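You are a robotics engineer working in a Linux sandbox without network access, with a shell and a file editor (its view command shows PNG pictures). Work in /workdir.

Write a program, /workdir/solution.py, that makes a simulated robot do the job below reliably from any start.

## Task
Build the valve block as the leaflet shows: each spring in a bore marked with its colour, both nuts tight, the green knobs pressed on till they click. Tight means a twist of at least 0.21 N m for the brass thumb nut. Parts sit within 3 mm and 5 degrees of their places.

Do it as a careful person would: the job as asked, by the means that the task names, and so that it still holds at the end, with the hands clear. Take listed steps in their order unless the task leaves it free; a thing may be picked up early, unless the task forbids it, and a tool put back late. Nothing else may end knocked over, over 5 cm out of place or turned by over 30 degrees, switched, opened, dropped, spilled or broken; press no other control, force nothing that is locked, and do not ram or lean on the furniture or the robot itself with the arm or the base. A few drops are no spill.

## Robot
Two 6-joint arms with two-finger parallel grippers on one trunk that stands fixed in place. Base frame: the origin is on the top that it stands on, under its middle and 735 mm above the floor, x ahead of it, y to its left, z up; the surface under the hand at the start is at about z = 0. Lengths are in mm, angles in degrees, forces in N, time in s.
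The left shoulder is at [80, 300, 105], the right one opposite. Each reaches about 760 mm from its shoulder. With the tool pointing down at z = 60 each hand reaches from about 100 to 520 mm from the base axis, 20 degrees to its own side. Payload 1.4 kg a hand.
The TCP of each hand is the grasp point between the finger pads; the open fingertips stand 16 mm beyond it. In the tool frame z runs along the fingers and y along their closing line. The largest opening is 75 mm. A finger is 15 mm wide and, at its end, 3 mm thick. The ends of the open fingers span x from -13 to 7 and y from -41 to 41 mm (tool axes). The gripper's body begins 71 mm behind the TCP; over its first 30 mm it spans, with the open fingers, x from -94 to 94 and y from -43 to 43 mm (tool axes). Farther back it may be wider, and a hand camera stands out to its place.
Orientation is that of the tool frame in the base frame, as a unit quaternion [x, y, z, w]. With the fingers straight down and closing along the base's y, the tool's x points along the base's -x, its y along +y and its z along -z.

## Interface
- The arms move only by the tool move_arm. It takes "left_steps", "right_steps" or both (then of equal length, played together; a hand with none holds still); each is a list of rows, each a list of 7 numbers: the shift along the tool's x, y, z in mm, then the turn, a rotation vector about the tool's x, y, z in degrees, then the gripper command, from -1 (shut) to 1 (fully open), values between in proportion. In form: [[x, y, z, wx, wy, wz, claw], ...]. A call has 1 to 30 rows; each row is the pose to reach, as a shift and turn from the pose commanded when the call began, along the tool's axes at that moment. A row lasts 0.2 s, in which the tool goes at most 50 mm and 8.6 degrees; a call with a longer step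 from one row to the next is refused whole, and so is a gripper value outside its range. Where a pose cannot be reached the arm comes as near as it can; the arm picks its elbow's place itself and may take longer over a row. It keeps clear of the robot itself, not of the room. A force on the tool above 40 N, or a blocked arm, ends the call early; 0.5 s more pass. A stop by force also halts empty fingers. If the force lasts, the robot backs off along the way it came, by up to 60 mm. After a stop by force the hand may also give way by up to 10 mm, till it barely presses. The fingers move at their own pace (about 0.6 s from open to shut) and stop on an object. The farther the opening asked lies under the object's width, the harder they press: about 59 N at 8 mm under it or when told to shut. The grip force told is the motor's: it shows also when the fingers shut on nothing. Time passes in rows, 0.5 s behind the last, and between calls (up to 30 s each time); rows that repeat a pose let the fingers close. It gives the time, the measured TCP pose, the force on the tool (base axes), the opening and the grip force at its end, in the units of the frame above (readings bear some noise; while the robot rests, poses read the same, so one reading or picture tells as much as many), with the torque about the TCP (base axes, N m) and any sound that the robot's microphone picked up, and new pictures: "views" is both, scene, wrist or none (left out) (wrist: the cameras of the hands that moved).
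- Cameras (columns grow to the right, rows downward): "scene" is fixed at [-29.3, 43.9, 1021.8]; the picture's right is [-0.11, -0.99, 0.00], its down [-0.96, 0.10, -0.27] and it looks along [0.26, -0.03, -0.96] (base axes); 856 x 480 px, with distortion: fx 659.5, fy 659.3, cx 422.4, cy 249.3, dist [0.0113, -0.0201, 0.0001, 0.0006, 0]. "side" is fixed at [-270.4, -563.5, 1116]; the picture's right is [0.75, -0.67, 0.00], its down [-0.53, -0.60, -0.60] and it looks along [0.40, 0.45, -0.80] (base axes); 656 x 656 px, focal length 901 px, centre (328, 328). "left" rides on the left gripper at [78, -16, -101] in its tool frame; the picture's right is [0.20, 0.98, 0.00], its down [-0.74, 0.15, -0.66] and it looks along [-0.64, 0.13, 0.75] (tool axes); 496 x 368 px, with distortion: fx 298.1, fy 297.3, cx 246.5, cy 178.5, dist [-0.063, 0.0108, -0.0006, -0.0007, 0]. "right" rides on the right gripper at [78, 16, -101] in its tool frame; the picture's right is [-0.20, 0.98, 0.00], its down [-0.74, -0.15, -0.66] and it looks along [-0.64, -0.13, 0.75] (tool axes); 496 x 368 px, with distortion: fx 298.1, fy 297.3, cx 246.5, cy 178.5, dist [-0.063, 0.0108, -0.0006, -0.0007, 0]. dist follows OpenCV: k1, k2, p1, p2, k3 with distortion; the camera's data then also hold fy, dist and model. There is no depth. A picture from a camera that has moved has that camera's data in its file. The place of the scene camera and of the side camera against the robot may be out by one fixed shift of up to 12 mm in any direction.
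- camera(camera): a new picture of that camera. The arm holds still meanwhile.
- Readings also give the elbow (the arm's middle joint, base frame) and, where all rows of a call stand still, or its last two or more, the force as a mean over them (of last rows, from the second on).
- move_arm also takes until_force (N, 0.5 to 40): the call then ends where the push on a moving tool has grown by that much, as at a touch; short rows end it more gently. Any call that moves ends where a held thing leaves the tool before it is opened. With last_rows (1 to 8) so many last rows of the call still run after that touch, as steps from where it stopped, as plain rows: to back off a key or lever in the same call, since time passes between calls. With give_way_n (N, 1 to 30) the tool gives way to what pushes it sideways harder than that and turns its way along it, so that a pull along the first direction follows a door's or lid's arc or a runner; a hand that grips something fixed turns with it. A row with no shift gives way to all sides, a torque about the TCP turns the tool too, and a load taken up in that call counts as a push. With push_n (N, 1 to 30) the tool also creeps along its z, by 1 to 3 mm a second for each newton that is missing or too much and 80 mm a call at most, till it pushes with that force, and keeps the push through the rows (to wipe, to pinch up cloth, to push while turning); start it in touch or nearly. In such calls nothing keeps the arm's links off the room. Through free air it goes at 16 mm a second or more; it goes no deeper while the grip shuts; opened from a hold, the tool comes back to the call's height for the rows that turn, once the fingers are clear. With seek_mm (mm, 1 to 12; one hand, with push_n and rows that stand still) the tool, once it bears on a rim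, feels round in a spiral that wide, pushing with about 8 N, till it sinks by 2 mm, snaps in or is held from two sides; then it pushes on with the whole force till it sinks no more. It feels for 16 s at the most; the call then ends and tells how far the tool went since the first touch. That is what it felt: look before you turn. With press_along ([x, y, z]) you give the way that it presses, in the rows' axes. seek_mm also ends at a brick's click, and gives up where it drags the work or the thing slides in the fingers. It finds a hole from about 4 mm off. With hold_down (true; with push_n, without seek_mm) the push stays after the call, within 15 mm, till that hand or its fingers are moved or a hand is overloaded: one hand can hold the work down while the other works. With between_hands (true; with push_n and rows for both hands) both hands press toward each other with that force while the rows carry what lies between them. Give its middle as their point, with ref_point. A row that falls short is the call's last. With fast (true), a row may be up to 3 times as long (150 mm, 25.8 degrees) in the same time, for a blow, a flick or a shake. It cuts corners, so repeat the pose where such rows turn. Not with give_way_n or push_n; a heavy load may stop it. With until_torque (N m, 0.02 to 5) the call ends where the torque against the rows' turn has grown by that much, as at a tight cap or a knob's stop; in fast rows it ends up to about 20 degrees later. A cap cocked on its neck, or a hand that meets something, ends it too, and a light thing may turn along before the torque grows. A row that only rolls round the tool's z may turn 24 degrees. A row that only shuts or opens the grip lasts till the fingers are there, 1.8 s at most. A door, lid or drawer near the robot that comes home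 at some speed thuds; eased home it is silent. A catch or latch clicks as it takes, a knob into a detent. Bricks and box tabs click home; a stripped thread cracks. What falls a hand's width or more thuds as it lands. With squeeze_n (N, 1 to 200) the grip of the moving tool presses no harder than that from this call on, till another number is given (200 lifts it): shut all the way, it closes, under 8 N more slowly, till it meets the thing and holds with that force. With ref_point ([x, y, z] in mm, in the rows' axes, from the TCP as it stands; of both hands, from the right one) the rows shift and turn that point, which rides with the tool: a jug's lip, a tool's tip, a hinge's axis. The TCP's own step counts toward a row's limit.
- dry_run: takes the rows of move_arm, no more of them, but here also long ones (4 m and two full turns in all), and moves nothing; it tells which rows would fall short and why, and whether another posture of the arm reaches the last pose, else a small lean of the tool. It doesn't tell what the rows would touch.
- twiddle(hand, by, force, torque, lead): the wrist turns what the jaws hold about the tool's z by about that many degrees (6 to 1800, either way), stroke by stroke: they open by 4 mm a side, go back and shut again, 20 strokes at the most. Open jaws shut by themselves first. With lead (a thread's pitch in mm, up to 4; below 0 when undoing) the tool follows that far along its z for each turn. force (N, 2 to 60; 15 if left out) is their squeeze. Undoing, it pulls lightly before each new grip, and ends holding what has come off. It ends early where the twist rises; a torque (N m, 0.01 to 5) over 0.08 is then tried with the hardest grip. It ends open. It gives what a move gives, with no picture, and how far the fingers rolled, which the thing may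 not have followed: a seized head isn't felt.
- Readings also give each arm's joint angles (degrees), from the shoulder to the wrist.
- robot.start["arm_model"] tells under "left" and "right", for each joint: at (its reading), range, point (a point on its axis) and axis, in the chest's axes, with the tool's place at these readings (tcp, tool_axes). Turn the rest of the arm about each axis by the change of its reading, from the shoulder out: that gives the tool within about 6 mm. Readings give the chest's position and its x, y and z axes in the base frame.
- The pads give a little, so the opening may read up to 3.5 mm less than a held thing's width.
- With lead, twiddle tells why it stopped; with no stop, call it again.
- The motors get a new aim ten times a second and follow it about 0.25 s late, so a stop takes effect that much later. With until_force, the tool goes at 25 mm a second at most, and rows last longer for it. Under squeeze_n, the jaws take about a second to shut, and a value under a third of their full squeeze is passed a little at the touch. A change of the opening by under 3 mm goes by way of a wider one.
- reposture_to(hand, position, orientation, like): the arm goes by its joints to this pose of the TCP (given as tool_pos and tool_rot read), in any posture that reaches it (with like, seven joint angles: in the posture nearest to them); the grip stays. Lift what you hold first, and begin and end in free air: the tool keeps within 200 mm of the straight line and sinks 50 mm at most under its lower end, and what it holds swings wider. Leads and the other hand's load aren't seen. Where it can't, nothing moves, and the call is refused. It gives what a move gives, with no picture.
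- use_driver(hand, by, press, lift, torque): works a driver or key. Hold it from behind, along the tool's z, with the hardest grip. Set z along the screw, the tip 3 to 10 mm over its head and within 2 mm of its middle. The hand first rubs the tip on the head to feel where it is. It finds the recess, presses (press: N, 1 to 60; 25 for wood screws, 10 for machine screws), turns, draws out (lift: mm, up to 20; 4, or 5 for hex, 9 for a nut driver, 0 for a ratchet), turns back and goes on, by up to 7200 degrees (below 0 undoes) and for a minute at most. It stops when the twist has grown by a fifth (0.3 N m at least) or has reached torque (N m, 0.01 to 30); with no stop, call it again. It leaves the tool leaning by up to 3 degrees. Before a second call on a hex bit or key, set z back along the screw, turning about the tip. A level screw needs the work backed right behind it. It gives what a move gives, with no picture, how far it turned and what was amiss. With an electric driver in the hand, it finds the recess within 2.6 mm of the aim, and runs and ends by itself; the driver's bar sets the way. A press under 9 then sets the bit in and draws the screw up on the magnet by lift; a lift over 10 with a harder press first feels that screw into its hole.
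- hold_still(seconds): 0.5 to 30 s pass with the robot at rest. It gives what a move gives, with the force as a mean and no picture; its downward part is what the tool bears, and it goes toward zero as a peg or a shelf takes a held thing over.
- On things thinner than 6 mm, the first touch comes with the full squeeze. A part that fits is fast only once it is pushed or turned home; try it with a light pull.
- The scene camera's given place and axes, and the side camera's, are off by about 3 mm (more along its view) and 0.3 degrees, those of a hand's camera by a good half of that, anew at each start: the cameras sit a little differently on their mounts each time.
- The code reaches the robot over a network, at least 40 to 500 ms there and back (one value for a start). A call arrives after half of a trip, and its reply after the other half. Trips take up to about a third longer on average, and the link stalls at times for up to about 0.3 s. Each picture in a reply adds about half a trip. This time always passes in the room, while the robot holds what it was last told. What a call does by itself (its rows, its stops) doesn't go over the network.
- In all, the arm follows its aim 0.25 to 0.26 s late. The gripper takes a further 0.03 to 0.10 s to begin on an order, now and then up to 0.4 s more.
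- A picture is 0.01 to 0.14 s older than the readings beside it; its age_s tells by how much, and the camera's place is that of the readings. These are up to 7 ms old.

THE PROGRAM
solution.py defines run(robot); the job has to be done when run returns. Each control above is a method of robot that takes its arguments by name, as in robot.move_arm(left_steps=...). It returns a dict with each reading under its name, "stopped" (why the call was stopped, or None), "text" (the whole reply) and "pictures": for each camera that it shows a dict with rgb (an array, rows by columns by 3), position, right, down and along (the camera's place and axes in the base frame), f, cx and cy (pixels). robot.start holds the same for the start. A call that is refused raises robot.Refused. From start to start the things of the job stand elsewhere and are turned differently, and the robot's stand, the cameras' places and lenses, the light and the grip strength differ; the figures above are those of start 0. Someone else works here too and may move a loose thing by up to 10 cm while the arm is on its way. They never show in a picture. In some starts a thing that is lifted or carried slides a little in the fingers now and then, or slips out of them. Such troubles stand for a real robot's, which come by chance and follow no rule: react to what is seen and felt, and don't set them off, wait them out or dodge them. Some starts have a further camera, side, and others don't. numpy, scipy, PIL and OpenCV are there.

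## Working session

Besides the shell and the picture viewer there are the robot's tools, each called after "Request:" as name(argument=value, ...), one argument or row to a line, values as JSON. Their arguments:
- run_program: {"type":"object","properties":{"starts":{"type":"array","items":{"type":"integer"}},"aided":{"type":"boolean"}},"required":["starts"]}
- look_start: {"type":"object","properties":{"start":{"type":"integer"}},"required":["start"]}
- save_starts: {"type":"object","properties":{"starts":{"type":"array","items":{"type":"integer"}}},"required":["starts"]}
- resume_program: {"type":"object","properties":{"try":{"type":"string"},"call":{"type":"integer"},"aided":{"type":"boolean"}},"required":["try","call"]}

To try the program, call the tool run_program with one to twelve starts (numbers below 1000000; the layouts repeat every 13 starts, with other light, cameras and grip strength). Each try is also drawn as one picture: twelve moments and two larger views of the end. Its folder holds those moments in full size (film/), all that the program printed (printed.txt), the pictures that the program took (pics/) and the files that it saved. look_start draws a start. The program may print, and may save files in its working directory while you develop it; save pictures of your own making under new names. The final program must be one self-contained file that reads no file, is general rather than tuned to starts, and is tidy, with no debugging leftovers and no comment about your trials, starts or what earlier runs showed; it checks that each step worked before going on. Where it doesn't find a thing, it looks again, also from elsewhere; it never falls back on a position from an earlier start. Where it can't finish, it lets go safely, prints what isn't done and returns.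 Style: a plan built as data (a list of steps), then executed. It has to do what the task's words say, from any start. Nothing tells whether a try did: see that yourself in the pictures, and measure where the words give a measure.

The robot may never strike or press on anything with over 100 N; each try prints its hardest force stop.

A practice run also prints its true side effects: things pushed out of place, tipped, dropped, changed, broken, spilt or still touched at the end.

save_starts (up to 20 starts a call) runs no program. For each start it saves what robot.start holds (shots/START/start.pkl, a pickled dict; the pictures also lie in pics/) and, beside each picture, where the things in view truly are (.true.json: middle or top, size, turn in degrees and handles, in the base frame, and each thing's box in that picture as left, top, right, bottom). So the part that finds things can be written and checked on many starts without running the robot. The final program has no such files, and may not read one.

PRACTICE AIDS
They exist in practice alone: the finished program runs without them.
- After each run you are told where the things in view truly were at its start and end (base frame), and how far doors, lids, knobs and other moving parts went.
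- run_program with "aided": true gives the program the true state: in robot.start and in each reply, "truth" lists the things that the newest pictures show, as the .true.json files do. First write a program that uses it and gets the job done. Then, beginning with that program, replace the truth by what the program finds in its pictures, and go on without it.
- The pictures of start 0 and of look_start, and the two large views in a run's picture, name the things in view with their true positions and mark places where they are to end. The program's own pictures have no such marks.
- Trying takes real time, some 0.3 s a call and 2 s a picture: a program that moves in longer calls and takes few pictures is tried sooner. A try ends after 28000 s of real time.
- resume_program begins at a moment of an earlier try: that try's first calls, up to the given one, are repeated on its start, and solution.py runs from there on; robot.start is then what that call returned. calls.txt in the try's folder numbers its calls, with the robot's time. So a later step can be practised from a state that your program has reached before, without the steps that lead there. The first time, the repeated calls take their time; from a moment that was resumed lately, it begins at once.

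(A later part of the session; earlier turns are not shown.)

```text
  pick knob right merit 0.96 score 0.97 [ 480. -290.    0.] tilt 0 yaw 0 gape 40 call 578
  sight knob 0.87 45 [ 1.02  0.2  -0.53] [-0.01 -0.02 -0.  ]
  width 20.9 52.0 [-0.73  0.1  -2.17]
  grip 0.93 27 [-0.46  0.05  0.3 ] [ 0.  0. -0.] w 20.9 | slid 1.0 29 [-1.1  -0.07  1.26] -0.6
  grip 0.97 28 [-0.03 -0.01  0.17] [-0.   -0.01  0.  ] w 20.9 | slid 1.0 29 [-0.32 -0.08  0.54] -0.8
  body 0.8 246 [ 0.79  0.82 -0.94] [0.01 0.05 0.01]
  grip 1.0 29 [ 0.   -0.    0.03] [-0.   -0.01  0.  ] w 20.9 | slid 1.0 29 [-0.17 -0.02  0.16] -1.0
  body 0.78 230 [ 0.53  1.14 -1.03] [ 0.01  0.12 -0.04]
  over miss [0.13 0.33 0.75] -0.1
  peck [ 0.  0. 34.] [ 0.73  0.3  36.98] [-0.2, -0.2, 1.1]
  push 2.0 [-0.04 -0.96 -2.3 ] [-1.5, -1.4, -0.6] 
  push 4.0 [ 0.36  0.1  -3.65] [0.8, 1.2, 3.7]  snap
  body 0.79 238 [ 1.1   0.48 -1.05] [ 0.02  0.07 -0.07]
  height knob 0.9 47 [ 0.1  -0.04  0.29]
Step(action='press on', kind='knob', x=np.float64(57.0)) call 592 t 1467.2 1526.3
  pick knob right merit 0.97 score 0.97 [412. -78.   0.] tilt 0 yaw 30 gape 40 call 592
  sight knob 0.9 47 [-0.2   0.54 -0.31] [ 0.02 -0.01 -0.  ]
  width 21.0 52.1 [ 0.46 -0.5   1.88]
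  grip 1.0 26 [-0.34  0.04  0.15] [ 0.    0.01 -0.  ] w 21.0 | slid 1.0 26 [-0.58 -0.    0.45] -0.1
  grip 0.96 25 [-0.06  0.03  0.05] [ 0.   -0.02 -0.  ] w 21.0 | slid 1.0 26 [-0.47 -0.01  0.5 ] -0.9
  body 0.81 246 [ 0.75  0.61 -0.3 ] [-0.06 -0.09 -0.01]
  grip 0.96 25 [0.05 0.01 0.  ] [ 0.   -0.01 -0.  ] w 21.0 | slid 1.0 26 [-0.05  0.01  0.02] -0.9
  body 0.8 227 [ 0.33  1.29 -0.17] [-0.04 -0.18  0.07]
  over miss [-0.49 -0.22 -1.41] 0.07
  peck [ 0.  0. 34.] [ 0.34 -0.05 35.29] [1.7, 0.4, 1.1]
  push 2.0 [ 0.12 -0.81 -0.29] [1.0, 0.3, 0.2] 
  push 4.0 [ 0.39 -0.15 -3.51] [-0.3, -0.1, 1.5] 
  push 6.0 [-0.46  0.06 -5.02] [0.0, 0.7, 6.0]  snap
  body 0.81 236 [ 0.08  0.86 -0.13] [-0.02 -0.15 -0.05]
  height knob 0.9 47 [-0.2  -0.02  0.05]
The valve block is built.
SUMMARY left 0 calls 608 wall 2370 cpu 106 MB 270
stock 6 2 2 8 1 1 2 4
relay cover [450.52  24.71  14.25] [ 0.35 -0.02  0.94] -> [168.94   0.     4.43] [ 0.18 -0.    0.98] call 235

start 74: the program ran to its end; ended at 1670 s after 643 calls; force stops 0; side effects: none; picture: runs/029_start74/film.png
truly, at the start (base frame, mm): valve liner middle [329.0, -1.0, 22.0], turned 5.0 degrees; valve spring middle [254.0, -270.0, 29.0], turned -69.0 degrees; valve spool middle [289.0, -214.0, 37.0], turned -69.0 degrees; valve liner middle [289.0, 455.0, 22.0], turned 94.0 degrees; valve spring middle [240.0, -232.0, 29.0], turned -69.0 degrees; valve spool middle [303.0, -251.0, 37.0], turned -69.0 degrees; valve liner middle [135.0, -19.0, 22.0], turned 22.0 degrees; valve spring middle [268.0, -307.0, 29.0], turned -69.0 degrees; valve spool middle [317.0, -289.0, 37.0], turned -69.0 degrees; valve liner middle [177.0, 125.0, 22.0], turned -51.0 degrees; valve spring middle [282.0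, -345.0, 29.0], turned -69.0 degrees; valve spool middle [331.0, -326.0, 37.0], turned -69.0 degrees; fibre gasket middle [337.0, 210.0, 15.0], turned -88.0 degrees; valve cover middle [445.0, 286.0, 20.0], turned -6.0 degrees; spool knob middle [128.0, -250.0, 8.0], turned 59.0 degrees; spool knob middle [384.0, -55.0, 8.0], turned -76.0 degrees
truly, at the end (base frame, mm): valve spring middle [261.0, -58.0, 17.0], turned -78.0 degrees; valve spool middle [260.0, 19.0, 58.0], turned 81.0 degrees; valve liner middle [260.0, -19.0, 30.0], turned 65.0 degrees; valve spring middle [260.0, -19.0, 17.0], turned -89.0 degrees; valve spool middle [260.0, -19.0, 58.0], turned -80.0 degrees; valve liner middle [260.0, 19.0, 30.0], turned -58.0 degrees; valve spring middle [261.0, 19.0, 17.0], turned -69.0 degrees; valve spool middle [260.0, -57.0, 58.0], turned -69.0 degrees; valve liner middle [260.0, -57.0, 30.0], turned 155.0 degrees; valve spring middle [261.0, 56.0, 17.0], turned -66.0 degrees; valve spool middle [260.0, 57.0, 58.0], turned 121.0 degrees; fibre gasket middle [260.0, 1.0, 51.0], turned -90.0 degrees; valve cover middle [260.0, 0.0, 58.0], turned -90.0 degrees; spool knob middle [260.0, -57.0, 88.0], turned -131.0 degrees; spool knob middle [260.0, 57.0, 88.0], turned -126.0 degrees; spool knob middle [260.0, 19.0, 88.0], turned -115.0 degrees
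ck [ 0.  0. 34.] [-0.73 -0.87 32.86] [1.0, 3.0, 1.2]
  push 2.0 [-0.6   0.5  -1.97] [1.2, 1.2, 3.3] 
  push 4.0 [ 0.49 -0.61 -2.94] [-0.4, -1.3, 3.0] 
  push 6.0 [-0.44  0.36 -3.85] [0.2, -1.1, 5.4]  snap
  body 0.74 209 [ 0.74  1.1  -0.91] [ 0.13 -0.09  0.03]
  height knob 0.96 50 [ 0.26 -0.25  0.28]
Step(action='press on', kind='knob', x=np.float64(19.0)) call 610 t 1553.5 1582.7
  pick knob right merit 0.95 score 0.97 [ 178. -272.    0.] tilt 0 yaw -20 gape 40 call 610
  sight knob 0.9 47 [1.04 1.4  0.03] [ 0.01 -0.01  0.  ]
  width 20.9 49.1 [ 0.95  0.09 -0.32]
  grip 1.0 26 [-0.37  0.13  0.08] [ 0.   -0.01  0.  ] w 20.9 | slid 1.0 26 [-0.59  0.12  0.29] -0.8
  grip 1.0 26 [ 0.03  0.06 -0.03] [ 0.   -0.02  0.  ] w 20.9 | slid 1.0 26 [ 0.02  0.07 -0.12] -0.8
  body 0.79 247 [ 0.53  1.55 -0.48] [ 0.18 -0.11  0.08]
  grip 1.0 26 [ 0.02  0.01 -0.02] [ 0.   -0.01  0.  ] w 20.9 | slid 1.0 26 [ 0.04  0.02 -0.14] -0.7
  body 0.8 237 [ 0.33  1.79 -0.65] [ 0.13 -0.14  0.16]
  over miss [ 0.43  0.04 -0.77] 0.14
  peck [ 0.  0. 34.] [ 0.38  0.52 36.92] [0.3, 1.0, 0.3]
  push 2.0 [ 0.42 -0.59  1.46] [-0.6, -0.2, -0.1] 
  push 4.0 [ 0.31 -0.24 -2.9 ] [0.8, 0.5, 3.4] 
  push 6.0 [-0.52 -1.14 -3.93] [1.4, 1.8, 6.1]  snap
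  body 0.79 241 [ 0.45  0.78 -0.66] [ 0.14 -0.08  0.02]
  height knob 0.96 50 [ 0.4  -0.25  0.59]
Step(action='press on', kind='knob', x=np.float64(57.0)) call 626 t 1553.5 1617.1
  pick knob right merit 0.20 score 0.97 [ 126. -248.    0.] tilt 25 yaw 10 gape 40 call 626
  sight knob 0.81 42 [ 1.94 -0.6   0.17] [-0.   -0.01 -0.  ]
  width 20.8 49.5 [ 0.3  -0.45  0.52]
  grip 0.74 23 [-0.66  0.11  0.04] [ 0.01 -0.06  0.  ] w 20.8 | slid 0.84 26 [-1.72 -0.05  1.29] -1.2
  grip 0.68 21 [-0.04 -0.02  0.12] [-0.   -0.11 -0.  ] w 20.8 | slid 0.94 30 [-1.73 -0.1   2.48] -2.0
  body 0.79 164 [ 0.3   1.07 -0.48] [ 0.14 -0.08 -0.4 ]
  grip 0.48 15 [ 0.01 -0.02 -0.  ] [-0.   -0.02 -0.  ] w 20.8 | slid 0.88 28 [-1.45  0.02  1.85] -2.6
  body 0.77 164 [-0.31  1.24 -0.69] [ 0.12 -0.07 -0.27]
  over miss [0.52 0.12 1.36] 0.02
  peck [ 0.  0. 34.] [-0.16 -0.44 34.99] [1.5, 1.5, 1.6]
  push 2.0 [ 2.11  0.56 -2.8 ] [0.8, -0.5, 0.7] 
  push 4.0 [ 1.57  0.23 -6.01] [0.5, 2.0, 2.9]  snap
  body 0.8 160 [ 0.78  0.57 -0.57] [ 0.12 -0.05 -0.46]
  height knob 1.0 29 [-0.15  0.47 -0.92]
The valve block is built.
SUMMARY left 0 calls 643 wall 2520 cpu 134 MB 269
stock 7 2 2 8 1 1 2 4
relay cover [444.89 285.02  18.97] [ 0.06 -0.18  0.98] -> [170.  80.   0.] [0. 0. 1.] call 236

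start 75: the program ran to its end; ended at 1379 s after 602 calls; force stops 0; side effects: none; picture: runs/029_start75/film.png
truly, at the start (base frame, mm): valve liner middle [351.0, 266.0, 22.0], turned 108.0 degrees; valve spring middle [192.0, 28.0, 29.0], turned -70.0 degrees; valve spool middle [227.0, 84.0, 37.0], turned -70.0 degrees; valve liner middle [160.0, 299.0, 22.0], turned 24.0 degrees; valve spring middle [179.0, 66.0, 29.0], turned -70.0 degrees; valve spool middle [241.0, 46.0, 37.0], turned -70.0 degrees; valve liner middle [250.0, 669.0, 22.0], turned -144.0 degrees; valve spring middle [206.0, -9.0, 29.0], turned -70.0 degrees; valve spool middle [255.0, 9.0, 37.0], turned -70.0 degrees; valve liner middle [525.0, 592.0, 22.0], turned 43.0 degrees; valve spring middle [219.0, -47.0, 29.0], turned -70.0 degrees; valve spool middle [268.0, -29.0, 37.0], turned -70.0 degrees; fibre gasket middle [345.0, 535.0, 15.0], turned -82.0 degrees; valve cover middle [151.0, 528.0, 6.0], turned -72.0 degrees; spool knob middle [319.0, 379.0, 8.0], turned -50.0 degrees; spool knob middle [293.0, 156.0, 8.0], turned -87.0 degrees
truly, at the end (base frame, mm): valve liner middle [260.0, 243.0, 30.0], turned 118.0 degrees; valve spring middle [260.0, 243.0, 17.0], turned -10.0 degrees; valve spool middle [260.0, 357.0, 58.0], turned -20.0 degrees; valve liner middle [260.0, 319.0, 30.0], turned -5.0 degrees; valve spring middle [260.0, 281.0, 17.0], turned -11.0 degrees; valve spool middle [260.0, 281.0, 58.0], turned -19.0 degrees; valve liner middle [260.0, 281.0, 30.0], turned 135.0 degrees; valve spring middle [259.0, 319.0, 17.0], turned 0.0 degrees; valve spool middle [260.0, 243.0, 58.0], turned -10.0 degrees; valve spring middle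 [259.0, 358.0, 17.0], turned 0.0 degrees; valve spool middle [260.0, 319.0, 58.0], turned -30.0 degrees; fibre gasket middle [260.0, 300.0, 51.0], turned -90.0 degrees; valve cover middle [260.0, 301.0, 58.0], turned -90.0 degrees; spool knob middle [260.0, 319.0, 88.0], turned -70.0 degrees; spool knob middle [260.0, 243.0, 88.0], turned -56.0 degrees; spool knob middle [260.0, 281.0, 88.0], turned 82.0 degrees
14 -0.35] [-0.03 -0.08  0.06]
  grip 1.0 28 [-0.   -0.    0.08] [-0. -0.  0.] w 20.6 | slid 1.0 28 [-0.35  0.04  0.54] -0.5
  body 0.8 227 [ 0.89 -0.13 -0.27] [-0.17 -0.1   0.06]
  over miss [0.21 0.26 0.51] 0.03
  peck [ 0.  0. 34.] [-0.55  0.7  32.95] [2.3, -0.7, 0.3]
  push 2.0 [ 0.35  0.49 -2.86] [2.0, 0.1, 1.5] 
  push 4.0 [ 0.36 -0.8  -3.9 ] [1.8, -0.3, 5.6]  snap
  body 0.81 228 [ 0.64 -0.59 -0.2 ] [-0.05 -0.06 -0.1 ]
  height knob 0.94 49 [ 0.09 -0.06  0.05]
Step(action='press on', kind='knob', x=np.float64(19.0)) call 573 t 1315.6 190.7
  pick knob left merit 0.99 score 0.94 [320. 378.   0.] tilt 0 yaw 20 gape 40 call 573
  sight knob 0.62 32 [-0.84  0.62  0.02] [0.01 0.01 0.  ]
  width 20.6 47.1 [-0.69  0.74  0.93]
  grip 0.96 26 [ 0.26 -0.05  0.31] [-0.   -0.01 -0.  ] w 20.6 | slid 0.96 26 [-0.08 -0.01  0.78] -0.3
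  grip 1.0 27 [-0.06  0.01  0.08] [ 0.   -0.02  0.  ] w 20.6 | slid 1.0 27 [-0.26  0.05  0.27] -0.9
  body 0.85 264 [ 0.72 -0.65 -0.09] [-0.04  0.01 -0.15]
  grip 1.0 27 [ 0.06 -0.   -0.03] [-0.   -0.01 -0.  ] w 20.6 | slid 1.0 27 [ 0.1  -0.02 -0.2 ] -0.9
  body 0.86 254 [ 1.12 -0.59 -0.18] [-0.03  0.01 -0.14]
  over miss [-0.36 -0.37 -0.05] -0.1
  peck [ 0.  0. 34.] [-1.   -0.04 33.01] [1.7, 0.9, 0.1]
  push 2.0 [ 0.64  0.01 -3.14] [1.1, 0.6, 2.1] 
  push 4.0 [ 0.73  0.04 -4.73] [0.8, 0.4, 3.8]  snap
  body 0.81 244 [ 0.75 -0.21 -0.35] [-0.09  0.07  0.05]
  height knob 0.92 48 [ 0.2   0.14 -0.05]
Step(action='press on', kind='knob', x=np.float64(57.0)) call 585 t 1339.0 190.7
  pick knob left merit 0.93 score 0.93 [424. -18.   0.] tilt 0 yaw -130 gape 40 call 585
  sight knob 0.96 50 [ 1.51 -1.95 -0.23] [-0.    0.01  0.  ]
  width 21.0 47.4 [-1.2  -1.    1.46]
  grip 0.5 13 [1.06 0.01 0.32] [ 0.   -0.02 -0.  ] w 21.0 | slid 1.0 27 [-0.76  0.31  3.52] 0.6
  grip 0.96 26 [ 0.06  0.1  -0.52] [ 0. -0. -0.] w 21.0 | slid 1.0 27 [ 0.9  -0.05 -1.76] -1.0
  body 0.86 266 [ 0.78  0.13 -0.22] [-0.25 -0.04  0.07]
  grip 0.93 25 [ 0.08 -0.   -0.1 ] [-0. -0.  0.] w 21.0 | slid 1.0 27 [ 1.12 -0.11 -1.58] -1.2
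  body 0.87 250 [ 0.96  0.01 -0.17] [-0.17 -0.01  0.03]
  over miss [ 0.02 -0.26 -0.73] 0.01
  peck [ 0.  0. 34.] [ 1.44  0.34 34.97] [3.0, 0.5, 0.6]
  push 2.0 [ 0.7   0.23 -1.95] [0.6, 0.3, 0.2] 
  push 4.0 [-0.06  0.2  -6.7 ] [-0.2, -0.8, 0.5]  snap
  body 0.86 254 [ 0.53 -0.1  -0.27] [-0.15 -0.03 -0.01]
  height knob 0.9 47 [-0.29  0.02  0.42]
The valve block is built.
SUMMARY left 0 calls 602 wall 2235 cpu 77 MB 273
stock 5 3 2 5 1 1 2 4

start 76: the program ran to its end; ended at 1942 s after 692 calls; force stops 0; side effects: none; picture: runs/029_start76/film.png
truly, at the start (base frame, mm): valve liner middle [113.0, 455.0, 22.0], turned 57.0 degrees; valve spring middle [234.0, -125.0, 29.0], turned -90.0 degrees; valve spool middle [286.0, -85.0, 37.0], turned -90.0 degrees; valve liner middle [337.0, 150.0, 22.0], turned 81.0 degrees; valve spring middle [234.0, -85.0, 29.0], turned -90.0 degrees; valve spool middle [286.0, -125.0, 37.0], turned -90.0 degrees; valve liner middle [399.0, 141.0, 22.0], turned 137.0 degrees; valve spring middle [234.0, -165.0, 29.0], turned -90.0 degrees; valve spool middle [286.0, -165.0, 37.0], turned -90.0 degrees; valve liner middle [345.0, 84.0, 22.0], turned 134.0 degrees; valve spring middle [234.0, -205.0, 29.0], turned -90.0 degrees; valve spool middle [286.0, -205.0, 37.0], turned -90.0 degrees; fibre gasket middle [351.0, 327.0, 15.0], turned -94.0 degrees; valve cover middle [265.0, 351.0, 6.0], turned 88.0 degrees; spool knob middle [365.0, -240.0, 8.0], turned 21.0 degrees; spool knob middle [400.0, -104.0, 8.0], turned 51.0 degrees
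truly, at the end (base frame, mm): valve liner middle [261.0, 157.0, 30.0], turned -13.0 degrees; valve spring middle [259.0, 43.0, 17.0], turned -150.0 degrees; valve spool middle [260.0, 42.0, 58.0], turned -120.0 degrees; valve liner middle [260.0, 43.0, 30.0], turned 111.0 degrees; valve spring middle [259.0, 80.0, 17.0], turned -80.0 degrees; valve spool middle [260.0, 81.0, 58.0], turned -39.0 degrees; valve liner middle [260.0, 119.0, 30.0], turned 157.0 degrees; valve spring middle [260.0, 119.0, 17.0], turned -30.0 degrees; valve spool middle [260.0, 118.0, 58.0], turned -90.0 degrees; valve spring middle [260.0, 156.0, 17.0], turned -32.0 degrees; valve spool middle [260.0, 157.0, 58.0], turned -87.0 degrees; fibre gasket middle [260.0, 100.0, 51.0], turned 90.0 degrees; valve cover middle [261.0, 100.0, 58.0], turned -90.0 degrees; spool knob middle [260.0, 118.0, 88.0], turned 161.0 degrees; spool knob middle [260.0, 42.0, 88.0], turned -179.0 degrees; spool knob middle [260.0, 81.0, 88.0], turned 57.0 degrees
body 0.74 216 [ 0.65 -0.58 -0.2 ] [0.03 0.08 0.07]
  over miss [-0.51 -0.11  0.36] 0.0
  peck [ 0.  0. 34.] [-0.25 -0.18 36.43] [0.9, -0.4, 1.7]
  push 2.0 [-1.02  0.99 -1.59] [-0.9, 1.1, -0.8] 
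  push 4.0 [-0.46 -0.12 -3.36] [1.6, -1.4, 4.3]  snap
  body 0.79 218 [ 0.39 -1.27  0.24] [0.09 0.07 0.09]
  height knob 0.87 45 [0.4  0.18 0.5 ]
Step(action='press on', kind='knob', x=np.float64(19.0)) call 658 t 1843.2 1770.0
  pick knob right merit 0.74 score 0.97 [ 364. -240.    0.] tilt 16 yaw 40 gape 40 call 658
  sight knob 0.88 46 [ 1.23  0.56 -0.35] [ 0.01 -0.03  0.  ]
  width 20.4 55.4 [-0.55  0.47 -0.58]
  grip 0.79 22 [-0.38  0.13  0.47] [ 0.01 -0.1   0.  ] w 20.4 | slid 0.96 27 [-1.97 -0.14  3.07] 1.1
  grip 0.93 27 [-0.12  0.08  0.39] [ 0.   -0.08  0.  ] w 20.4 | slid 1.0 29 [-0.88 -0.07  1.44] -1.4
  body 0.74 151 [ 1.13 -0.03 -0.47] [-0.19 -0.08  0.06]
  grip 0.86 25 [-0.13 -0.    0.07] [ 0.   -0.02  0.  ] w 20.4 | slid 1.0 29 [-0.75 -0.01  0.38] -4.5
  body 0.74 142 [ 1.16 -0.18 -0.55] [-0.28 -0.   -0.  ]
  over miss [ 0.32 -0.17  2.07] -0.09
  peck [ 0.  0. 34.] [-0.48 -0.7  36.93] [-0.2, 1.8, 1.6]
  push 2.0 [1.51 1.32 0.03] [-0.3, -3.1, -1.8] 
  push 4.0 [ 0.85  0.35 -5.17] [-0.6, -2.9, 0.4]  snap
  body 0.78 159 [ 1.53 -0.41 -0.5 ] [-0.12 -0.11  0.11]
  height knob 0.95 42 [-0.46  0.16 -0.11]
Step(action='press on', kind='knob', x=np.float64(57.0)) call 675 t 1852.8 1888.4
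  pick knob left merit 0.73 score 0.98 [76. 56.  0.] tilt 8 yaw -10 gape 40 call 675
  sight knob 0.87 45 [-2.26  0.26  0.13] [ 0.  0. -0.]
  width 20.9 54.6 [-0.17  0.31  0.93]
  grip 1.0 25 [ 0.06  0.01 -0.22] [0.   0.01 0.  ] w 20.9 | slid 1.0 26 [-0.06  0.03  0.09] 0.8
  grip 1.0 26 [-0.03 -0.05  0.18] [-0.   -0.02 -0.  ] w 20.9 | slid 1.0 26 [-0.26 -0.02  0.55] 0.1
  body 0.79 96 [ 0.37 -0.37 -0.68] [-0.08 -0.08  0.16]
  grip 1.0 26 [ 0.02 -0.01  0.06] [-0. -0. -0.] w 20.9 | slid 1.0 27 [0.04 0.01 0.9 ] 6.2
  body 0.83 93 [ 0.43 -0.8  -0.92] [-0.05 -0.06  0.09]
  over miss [-0.27  0.37 -0.37] -0.11
  peck [ 0.  0. 34.] [ 0.59 -0.19 33.51] [0.1, 0.1, 1.3]
  push 2.0 [ 0.24  0.37 -3.23] [-1.2, -0.1, -0.2]  snap
  body 0.86 99 [-0.21 -0.88 -0.83] [-0.   -0.03  0.12]
  height knob 0.96 45 [0.27 0.05 0.18]
The valve block is built.
SUMMARY left 0 calls 692 wall 2668 cpu 168 MB 292
stock 6 2 2 8 1 1 2 4
relay nut [ 148. -300.    8.] [0. 0. 1.] -> [189.86 100.02   0.22] [ 0.02 -0.    1.  ] call 404
TROUBLE call 563 knob -57.0: the knob is not where it was
stock 4 2 2 6 1 1 2 4

start 77: the program ran to its end; ended at 1448 s after 587 calls; force stops 0; side effects: none; picture: runs/029_start77/film.png
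truly, at the start (base frame, mm): valve liner middle [83.0, 566.0, 22.0], turned 108.0 degrees; valve spring middle [266.0, 143.0, 29.0], turned -92.0 degrees; valve spool middle [319.0, 181.0, 37.0], turned -92.0 degrees; valve liner middle [242.0, 611.0, 22.0], turned -157.0 degrees; valve spring middle [267.0, 183.0, 29.0], turned -92.0 degrees; valve spool middle [318.0, 141.0, 37.0], turned -92.0 degrees; valve liner middle [142.0, 446.0, 22.0], turned 64.0 degrees; valve spring middle [264.0, 103.0, 29.0], turned -92.0 degrees; valve spool middle [316.0, 101.0, 37.0], turned -92.0 degrees; valve liner middle [333.0, 423.0, 22.0], turned -126.0 degrees; valve spring middle [263.0, 63.0, 29.0], turned -92.0 degrees; valve spool middle [315.0, 61.0, 37.0], turned -92.0 degrees; fibre gasket middle [341.0, 595.0, 15.0], turned -91.0 degrees; valve cover middle [413.0, 340.0, 6.0], turned 98.0 degrees; spool knob middle [182.0, 298.0, 8.0], turned 120.0 degrees; spool knob middle [103.0, 136.0, 8.0], turned 151.0 degrees
truly, at the end (base frame, mm): valve liner middle [260.0, 419.0, 30.0], turned 28.0 degrees; valve spring middle [260.0, 457.0, 17.0], turned -65.0 degrees; valve spool middle [260.0, 458.0, 58.0], turned -72.0 degrees; valve liner middle [260.0, 381.0, 30.0], turned 142.0 degrees; valve spring middle [259.0, 419.0, 17.0], turned -65.0 degrees; valve spool middle [260.0, 343.0, 58.0], turned -61.0 degrees; valve liner middle [260.0, 457.0, 30.0], turned 15.0 degrees; valve spring middle [259.0, 381.0, 17.0], turned -53.0 degrees; valve spool middle [260.0, 419.0, 58.0], turned -73.0 degrees; valve liner middle [260.0, 343.0, 30.0], turned -146.0 degrees; valve spring middle [260.0, 343.0, 17.0], turned -42.0 degrees; valve spool middle [260.0,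 381.0, 58.0], turned 18.0 degrees; fibre gasket middle [260.0, 401.0, 51.0], turned -90.0 degrees; valve cover middle [260.0, 400.0, 58.0], turned -90.0 degrees; spool knob middle [260.0, 381.0, 88.0], turned -160.0 degrees; spool knob middle [260.0, 343.0, 88.0], turned -169.0 degrees
 [ 0.44 -0.34 34.49] [0.3, 1.3, 2.3]
  push 2.0 [ 0.35 -0.2  -1.99] [-0.4, 0.2, 0.7] 
  push 4.0 [ 0.34 -0.26 -4.63] [0.8, 0.1, 4.0]  snap
  body 0.78 221 [ 0.23  0.2  -0.57] [0.07 0.04 0.05]
  height knob 0.94 49 [0.06 0.28 0.28]
Step(action='press on', kind='knob', x=np.float64(19.0)) call 547 t 1362.5 200.3
  pick knob left merit 0.90 score 0.96 [448.  62.   0.] tilt 8 yaw -30 gape 40 call 547
  sight knob 0.92 48 [ 2.74 -1.74 -0.18] [ 0.01 -0.01 -0.  ]
  width 20.4 46.9 [-0.82  0.67 -5.84]
  grip 0.91 32 [0.8  0.13 0.13] [ 0.   -0.01 -0.  ] w 20.4 | slid 0.94 33 [0.58 0.2  0.51] -0.3
  grip 0.91 32 [0.02 0.04 0.09] [ 0.   -0.02 -0.  ] w 20.4 | slid 0.97 35 [ 0.43  0.01 -0.1 ] 3.4
  body 0.77 202 [ 0.42  0.33 -0.31] [-0.01 -0.09  0.12]
  grip 0.89 31 [-0.04 -0.01  0.07] [-0. -0.  0.] w 20.4 | slid 0.97 34 [-0.38  0.04  0.58] -0.7
  body 0.79 204 [ 0.17  0.49 -0.31] [ 0.04 -0.14  0.18]
  over miss [-0.42 -0.42 -0.36] 0.08
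  peck [ 0.  0. 34.] [-0.4  -0.73 36.82] [0.8, 0.8, 1.5]
  push 2.0 [-0.19 -0.62 -0.39] [-0.8, -0.4, -0.5] 
  push 4.0 [-0.16 -0.75 -3.32] [2.1, 1.6, 4.0]  snap
  body 0.8 199 [ 0.52  0.26 -0.3 ] [ 0.02 -0.12  0.04]
  height knob 0.92 48 [-0.27 -0.08  0.31]
Step(action='press on', kind='knob', x=np.float64(57.0)) call 564 t 1399.0 200.3
  pick knob left merit 0.89 score 0.96 [464. 106.   0.] tilt 8 yaw -20 gape 40 call 564
  sight knob 0.96 50 [ 1.81 -1.29 -0.26] [ 0.01 -0.01  0.  ]
  width 20.3 46.2 [-0.39 -0.13 -5.71]
  grip 0.94 32 [0.48 0.11 0.19] [ 0.  0. -0.] w 20.3 | slid 0.91 31 [0.3  0.17 0.56] 0.1
  grip 0.97 32 [ 0.02  0.12 -0.01] [ 0.   -0.02 -0.  ] w 20.3 | slid 0.97 33 [ 0.68  0.07 -0.61] 3.6
  body 0.78 176 [ 0.31  0.22 -0.44] [ 0.14  0.01 -0.16]
  grip 0.94 31 [-0.03 -0.02  0.05] [-0.   -0.01  0.  ] w 20.3 | slid 0.94 32 [ 0.33 -0.05 -0.12] 3.1
  body 0.79 173 [ 0.62 -0.2  -0.68] [ 0.18 -0.05 -0.2 ]
  over miss [-0.46 -0.28  1.71] 0.08
  peck [ 0.  0. 34.] [ 1.5   1.14 39.86] [2.1, 1.8, 6.1]
  grip 0.94 31 [ 0.04  0.01 -0.05] [ 0.   -0.02 -0.  ] w 20.3 | slid 0.97 33 [-0.79  0.08  0.43] -6.1
  body 0.78 171 [ 0.05  0.2  -0.39] [0.16 0.02 0.01]
  over miss [-0.04 -0.13  2.11] 0.27
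  peck [ 0.  0. 34.] [-0.37 -0.72 32.44] [0.6, 0.6, 2.1]
  push 2.0 [ 0.11 -0.13 -2.46] [0.8, 0.6, 3.0] 
  push 4.0 [ 0.01 -0.19 -3.65] [1.3, 0.9, 5.2]  snap
  body 0.82 187 [ 0.33 -0.09 -0.52] [0.16 0.07 0.04]
  height knob 0.94 49 [0.66 0.35 0.06]
The valve block is built.
SUMMARY left 0 calls 587 wall 2321 cpu 81 MB 272
stock 5 2 2 7 1 1 2 4
```

```bash
cd /workdir; ls; wc -l src/*.py solution.py
```

```text
bound.pkl
build.py
close.pkl
dv.py
e.py
ed.py
exp
lib.py
o0.txt
o1.txt
old
pics
pv.py
runs
shots
solution.py
src
start0
sv
t1.py
t10.py
t11.py
t12.py
t13.py
t14.py
t15.py
t16.py
t17.py
t18.py
t19.py
t2.py
t20.py
t21.py
t22.py
t23.py
t24.py
t25.py
t26.py
t27.py
t3.py
t33.py
t4.py
t5.py
t6.py
t7.py
t8.py
t9.py
v
   172 src/a_geom.py
   286 src/b_view.py
   111 src/c_space.py
   224 src/d_arm.py
    62 src/e_block.py
    69 src/f_calibrate.py
   141 src/g_search.py
   229 src/h_parts.py
   188 src/i_bench.py
   229 src/j_survey.py
   219 src/k_plan.py
   307 src/l_handle.py
   167 src/m_job.py
  2484 solution.py
  4888 total
```

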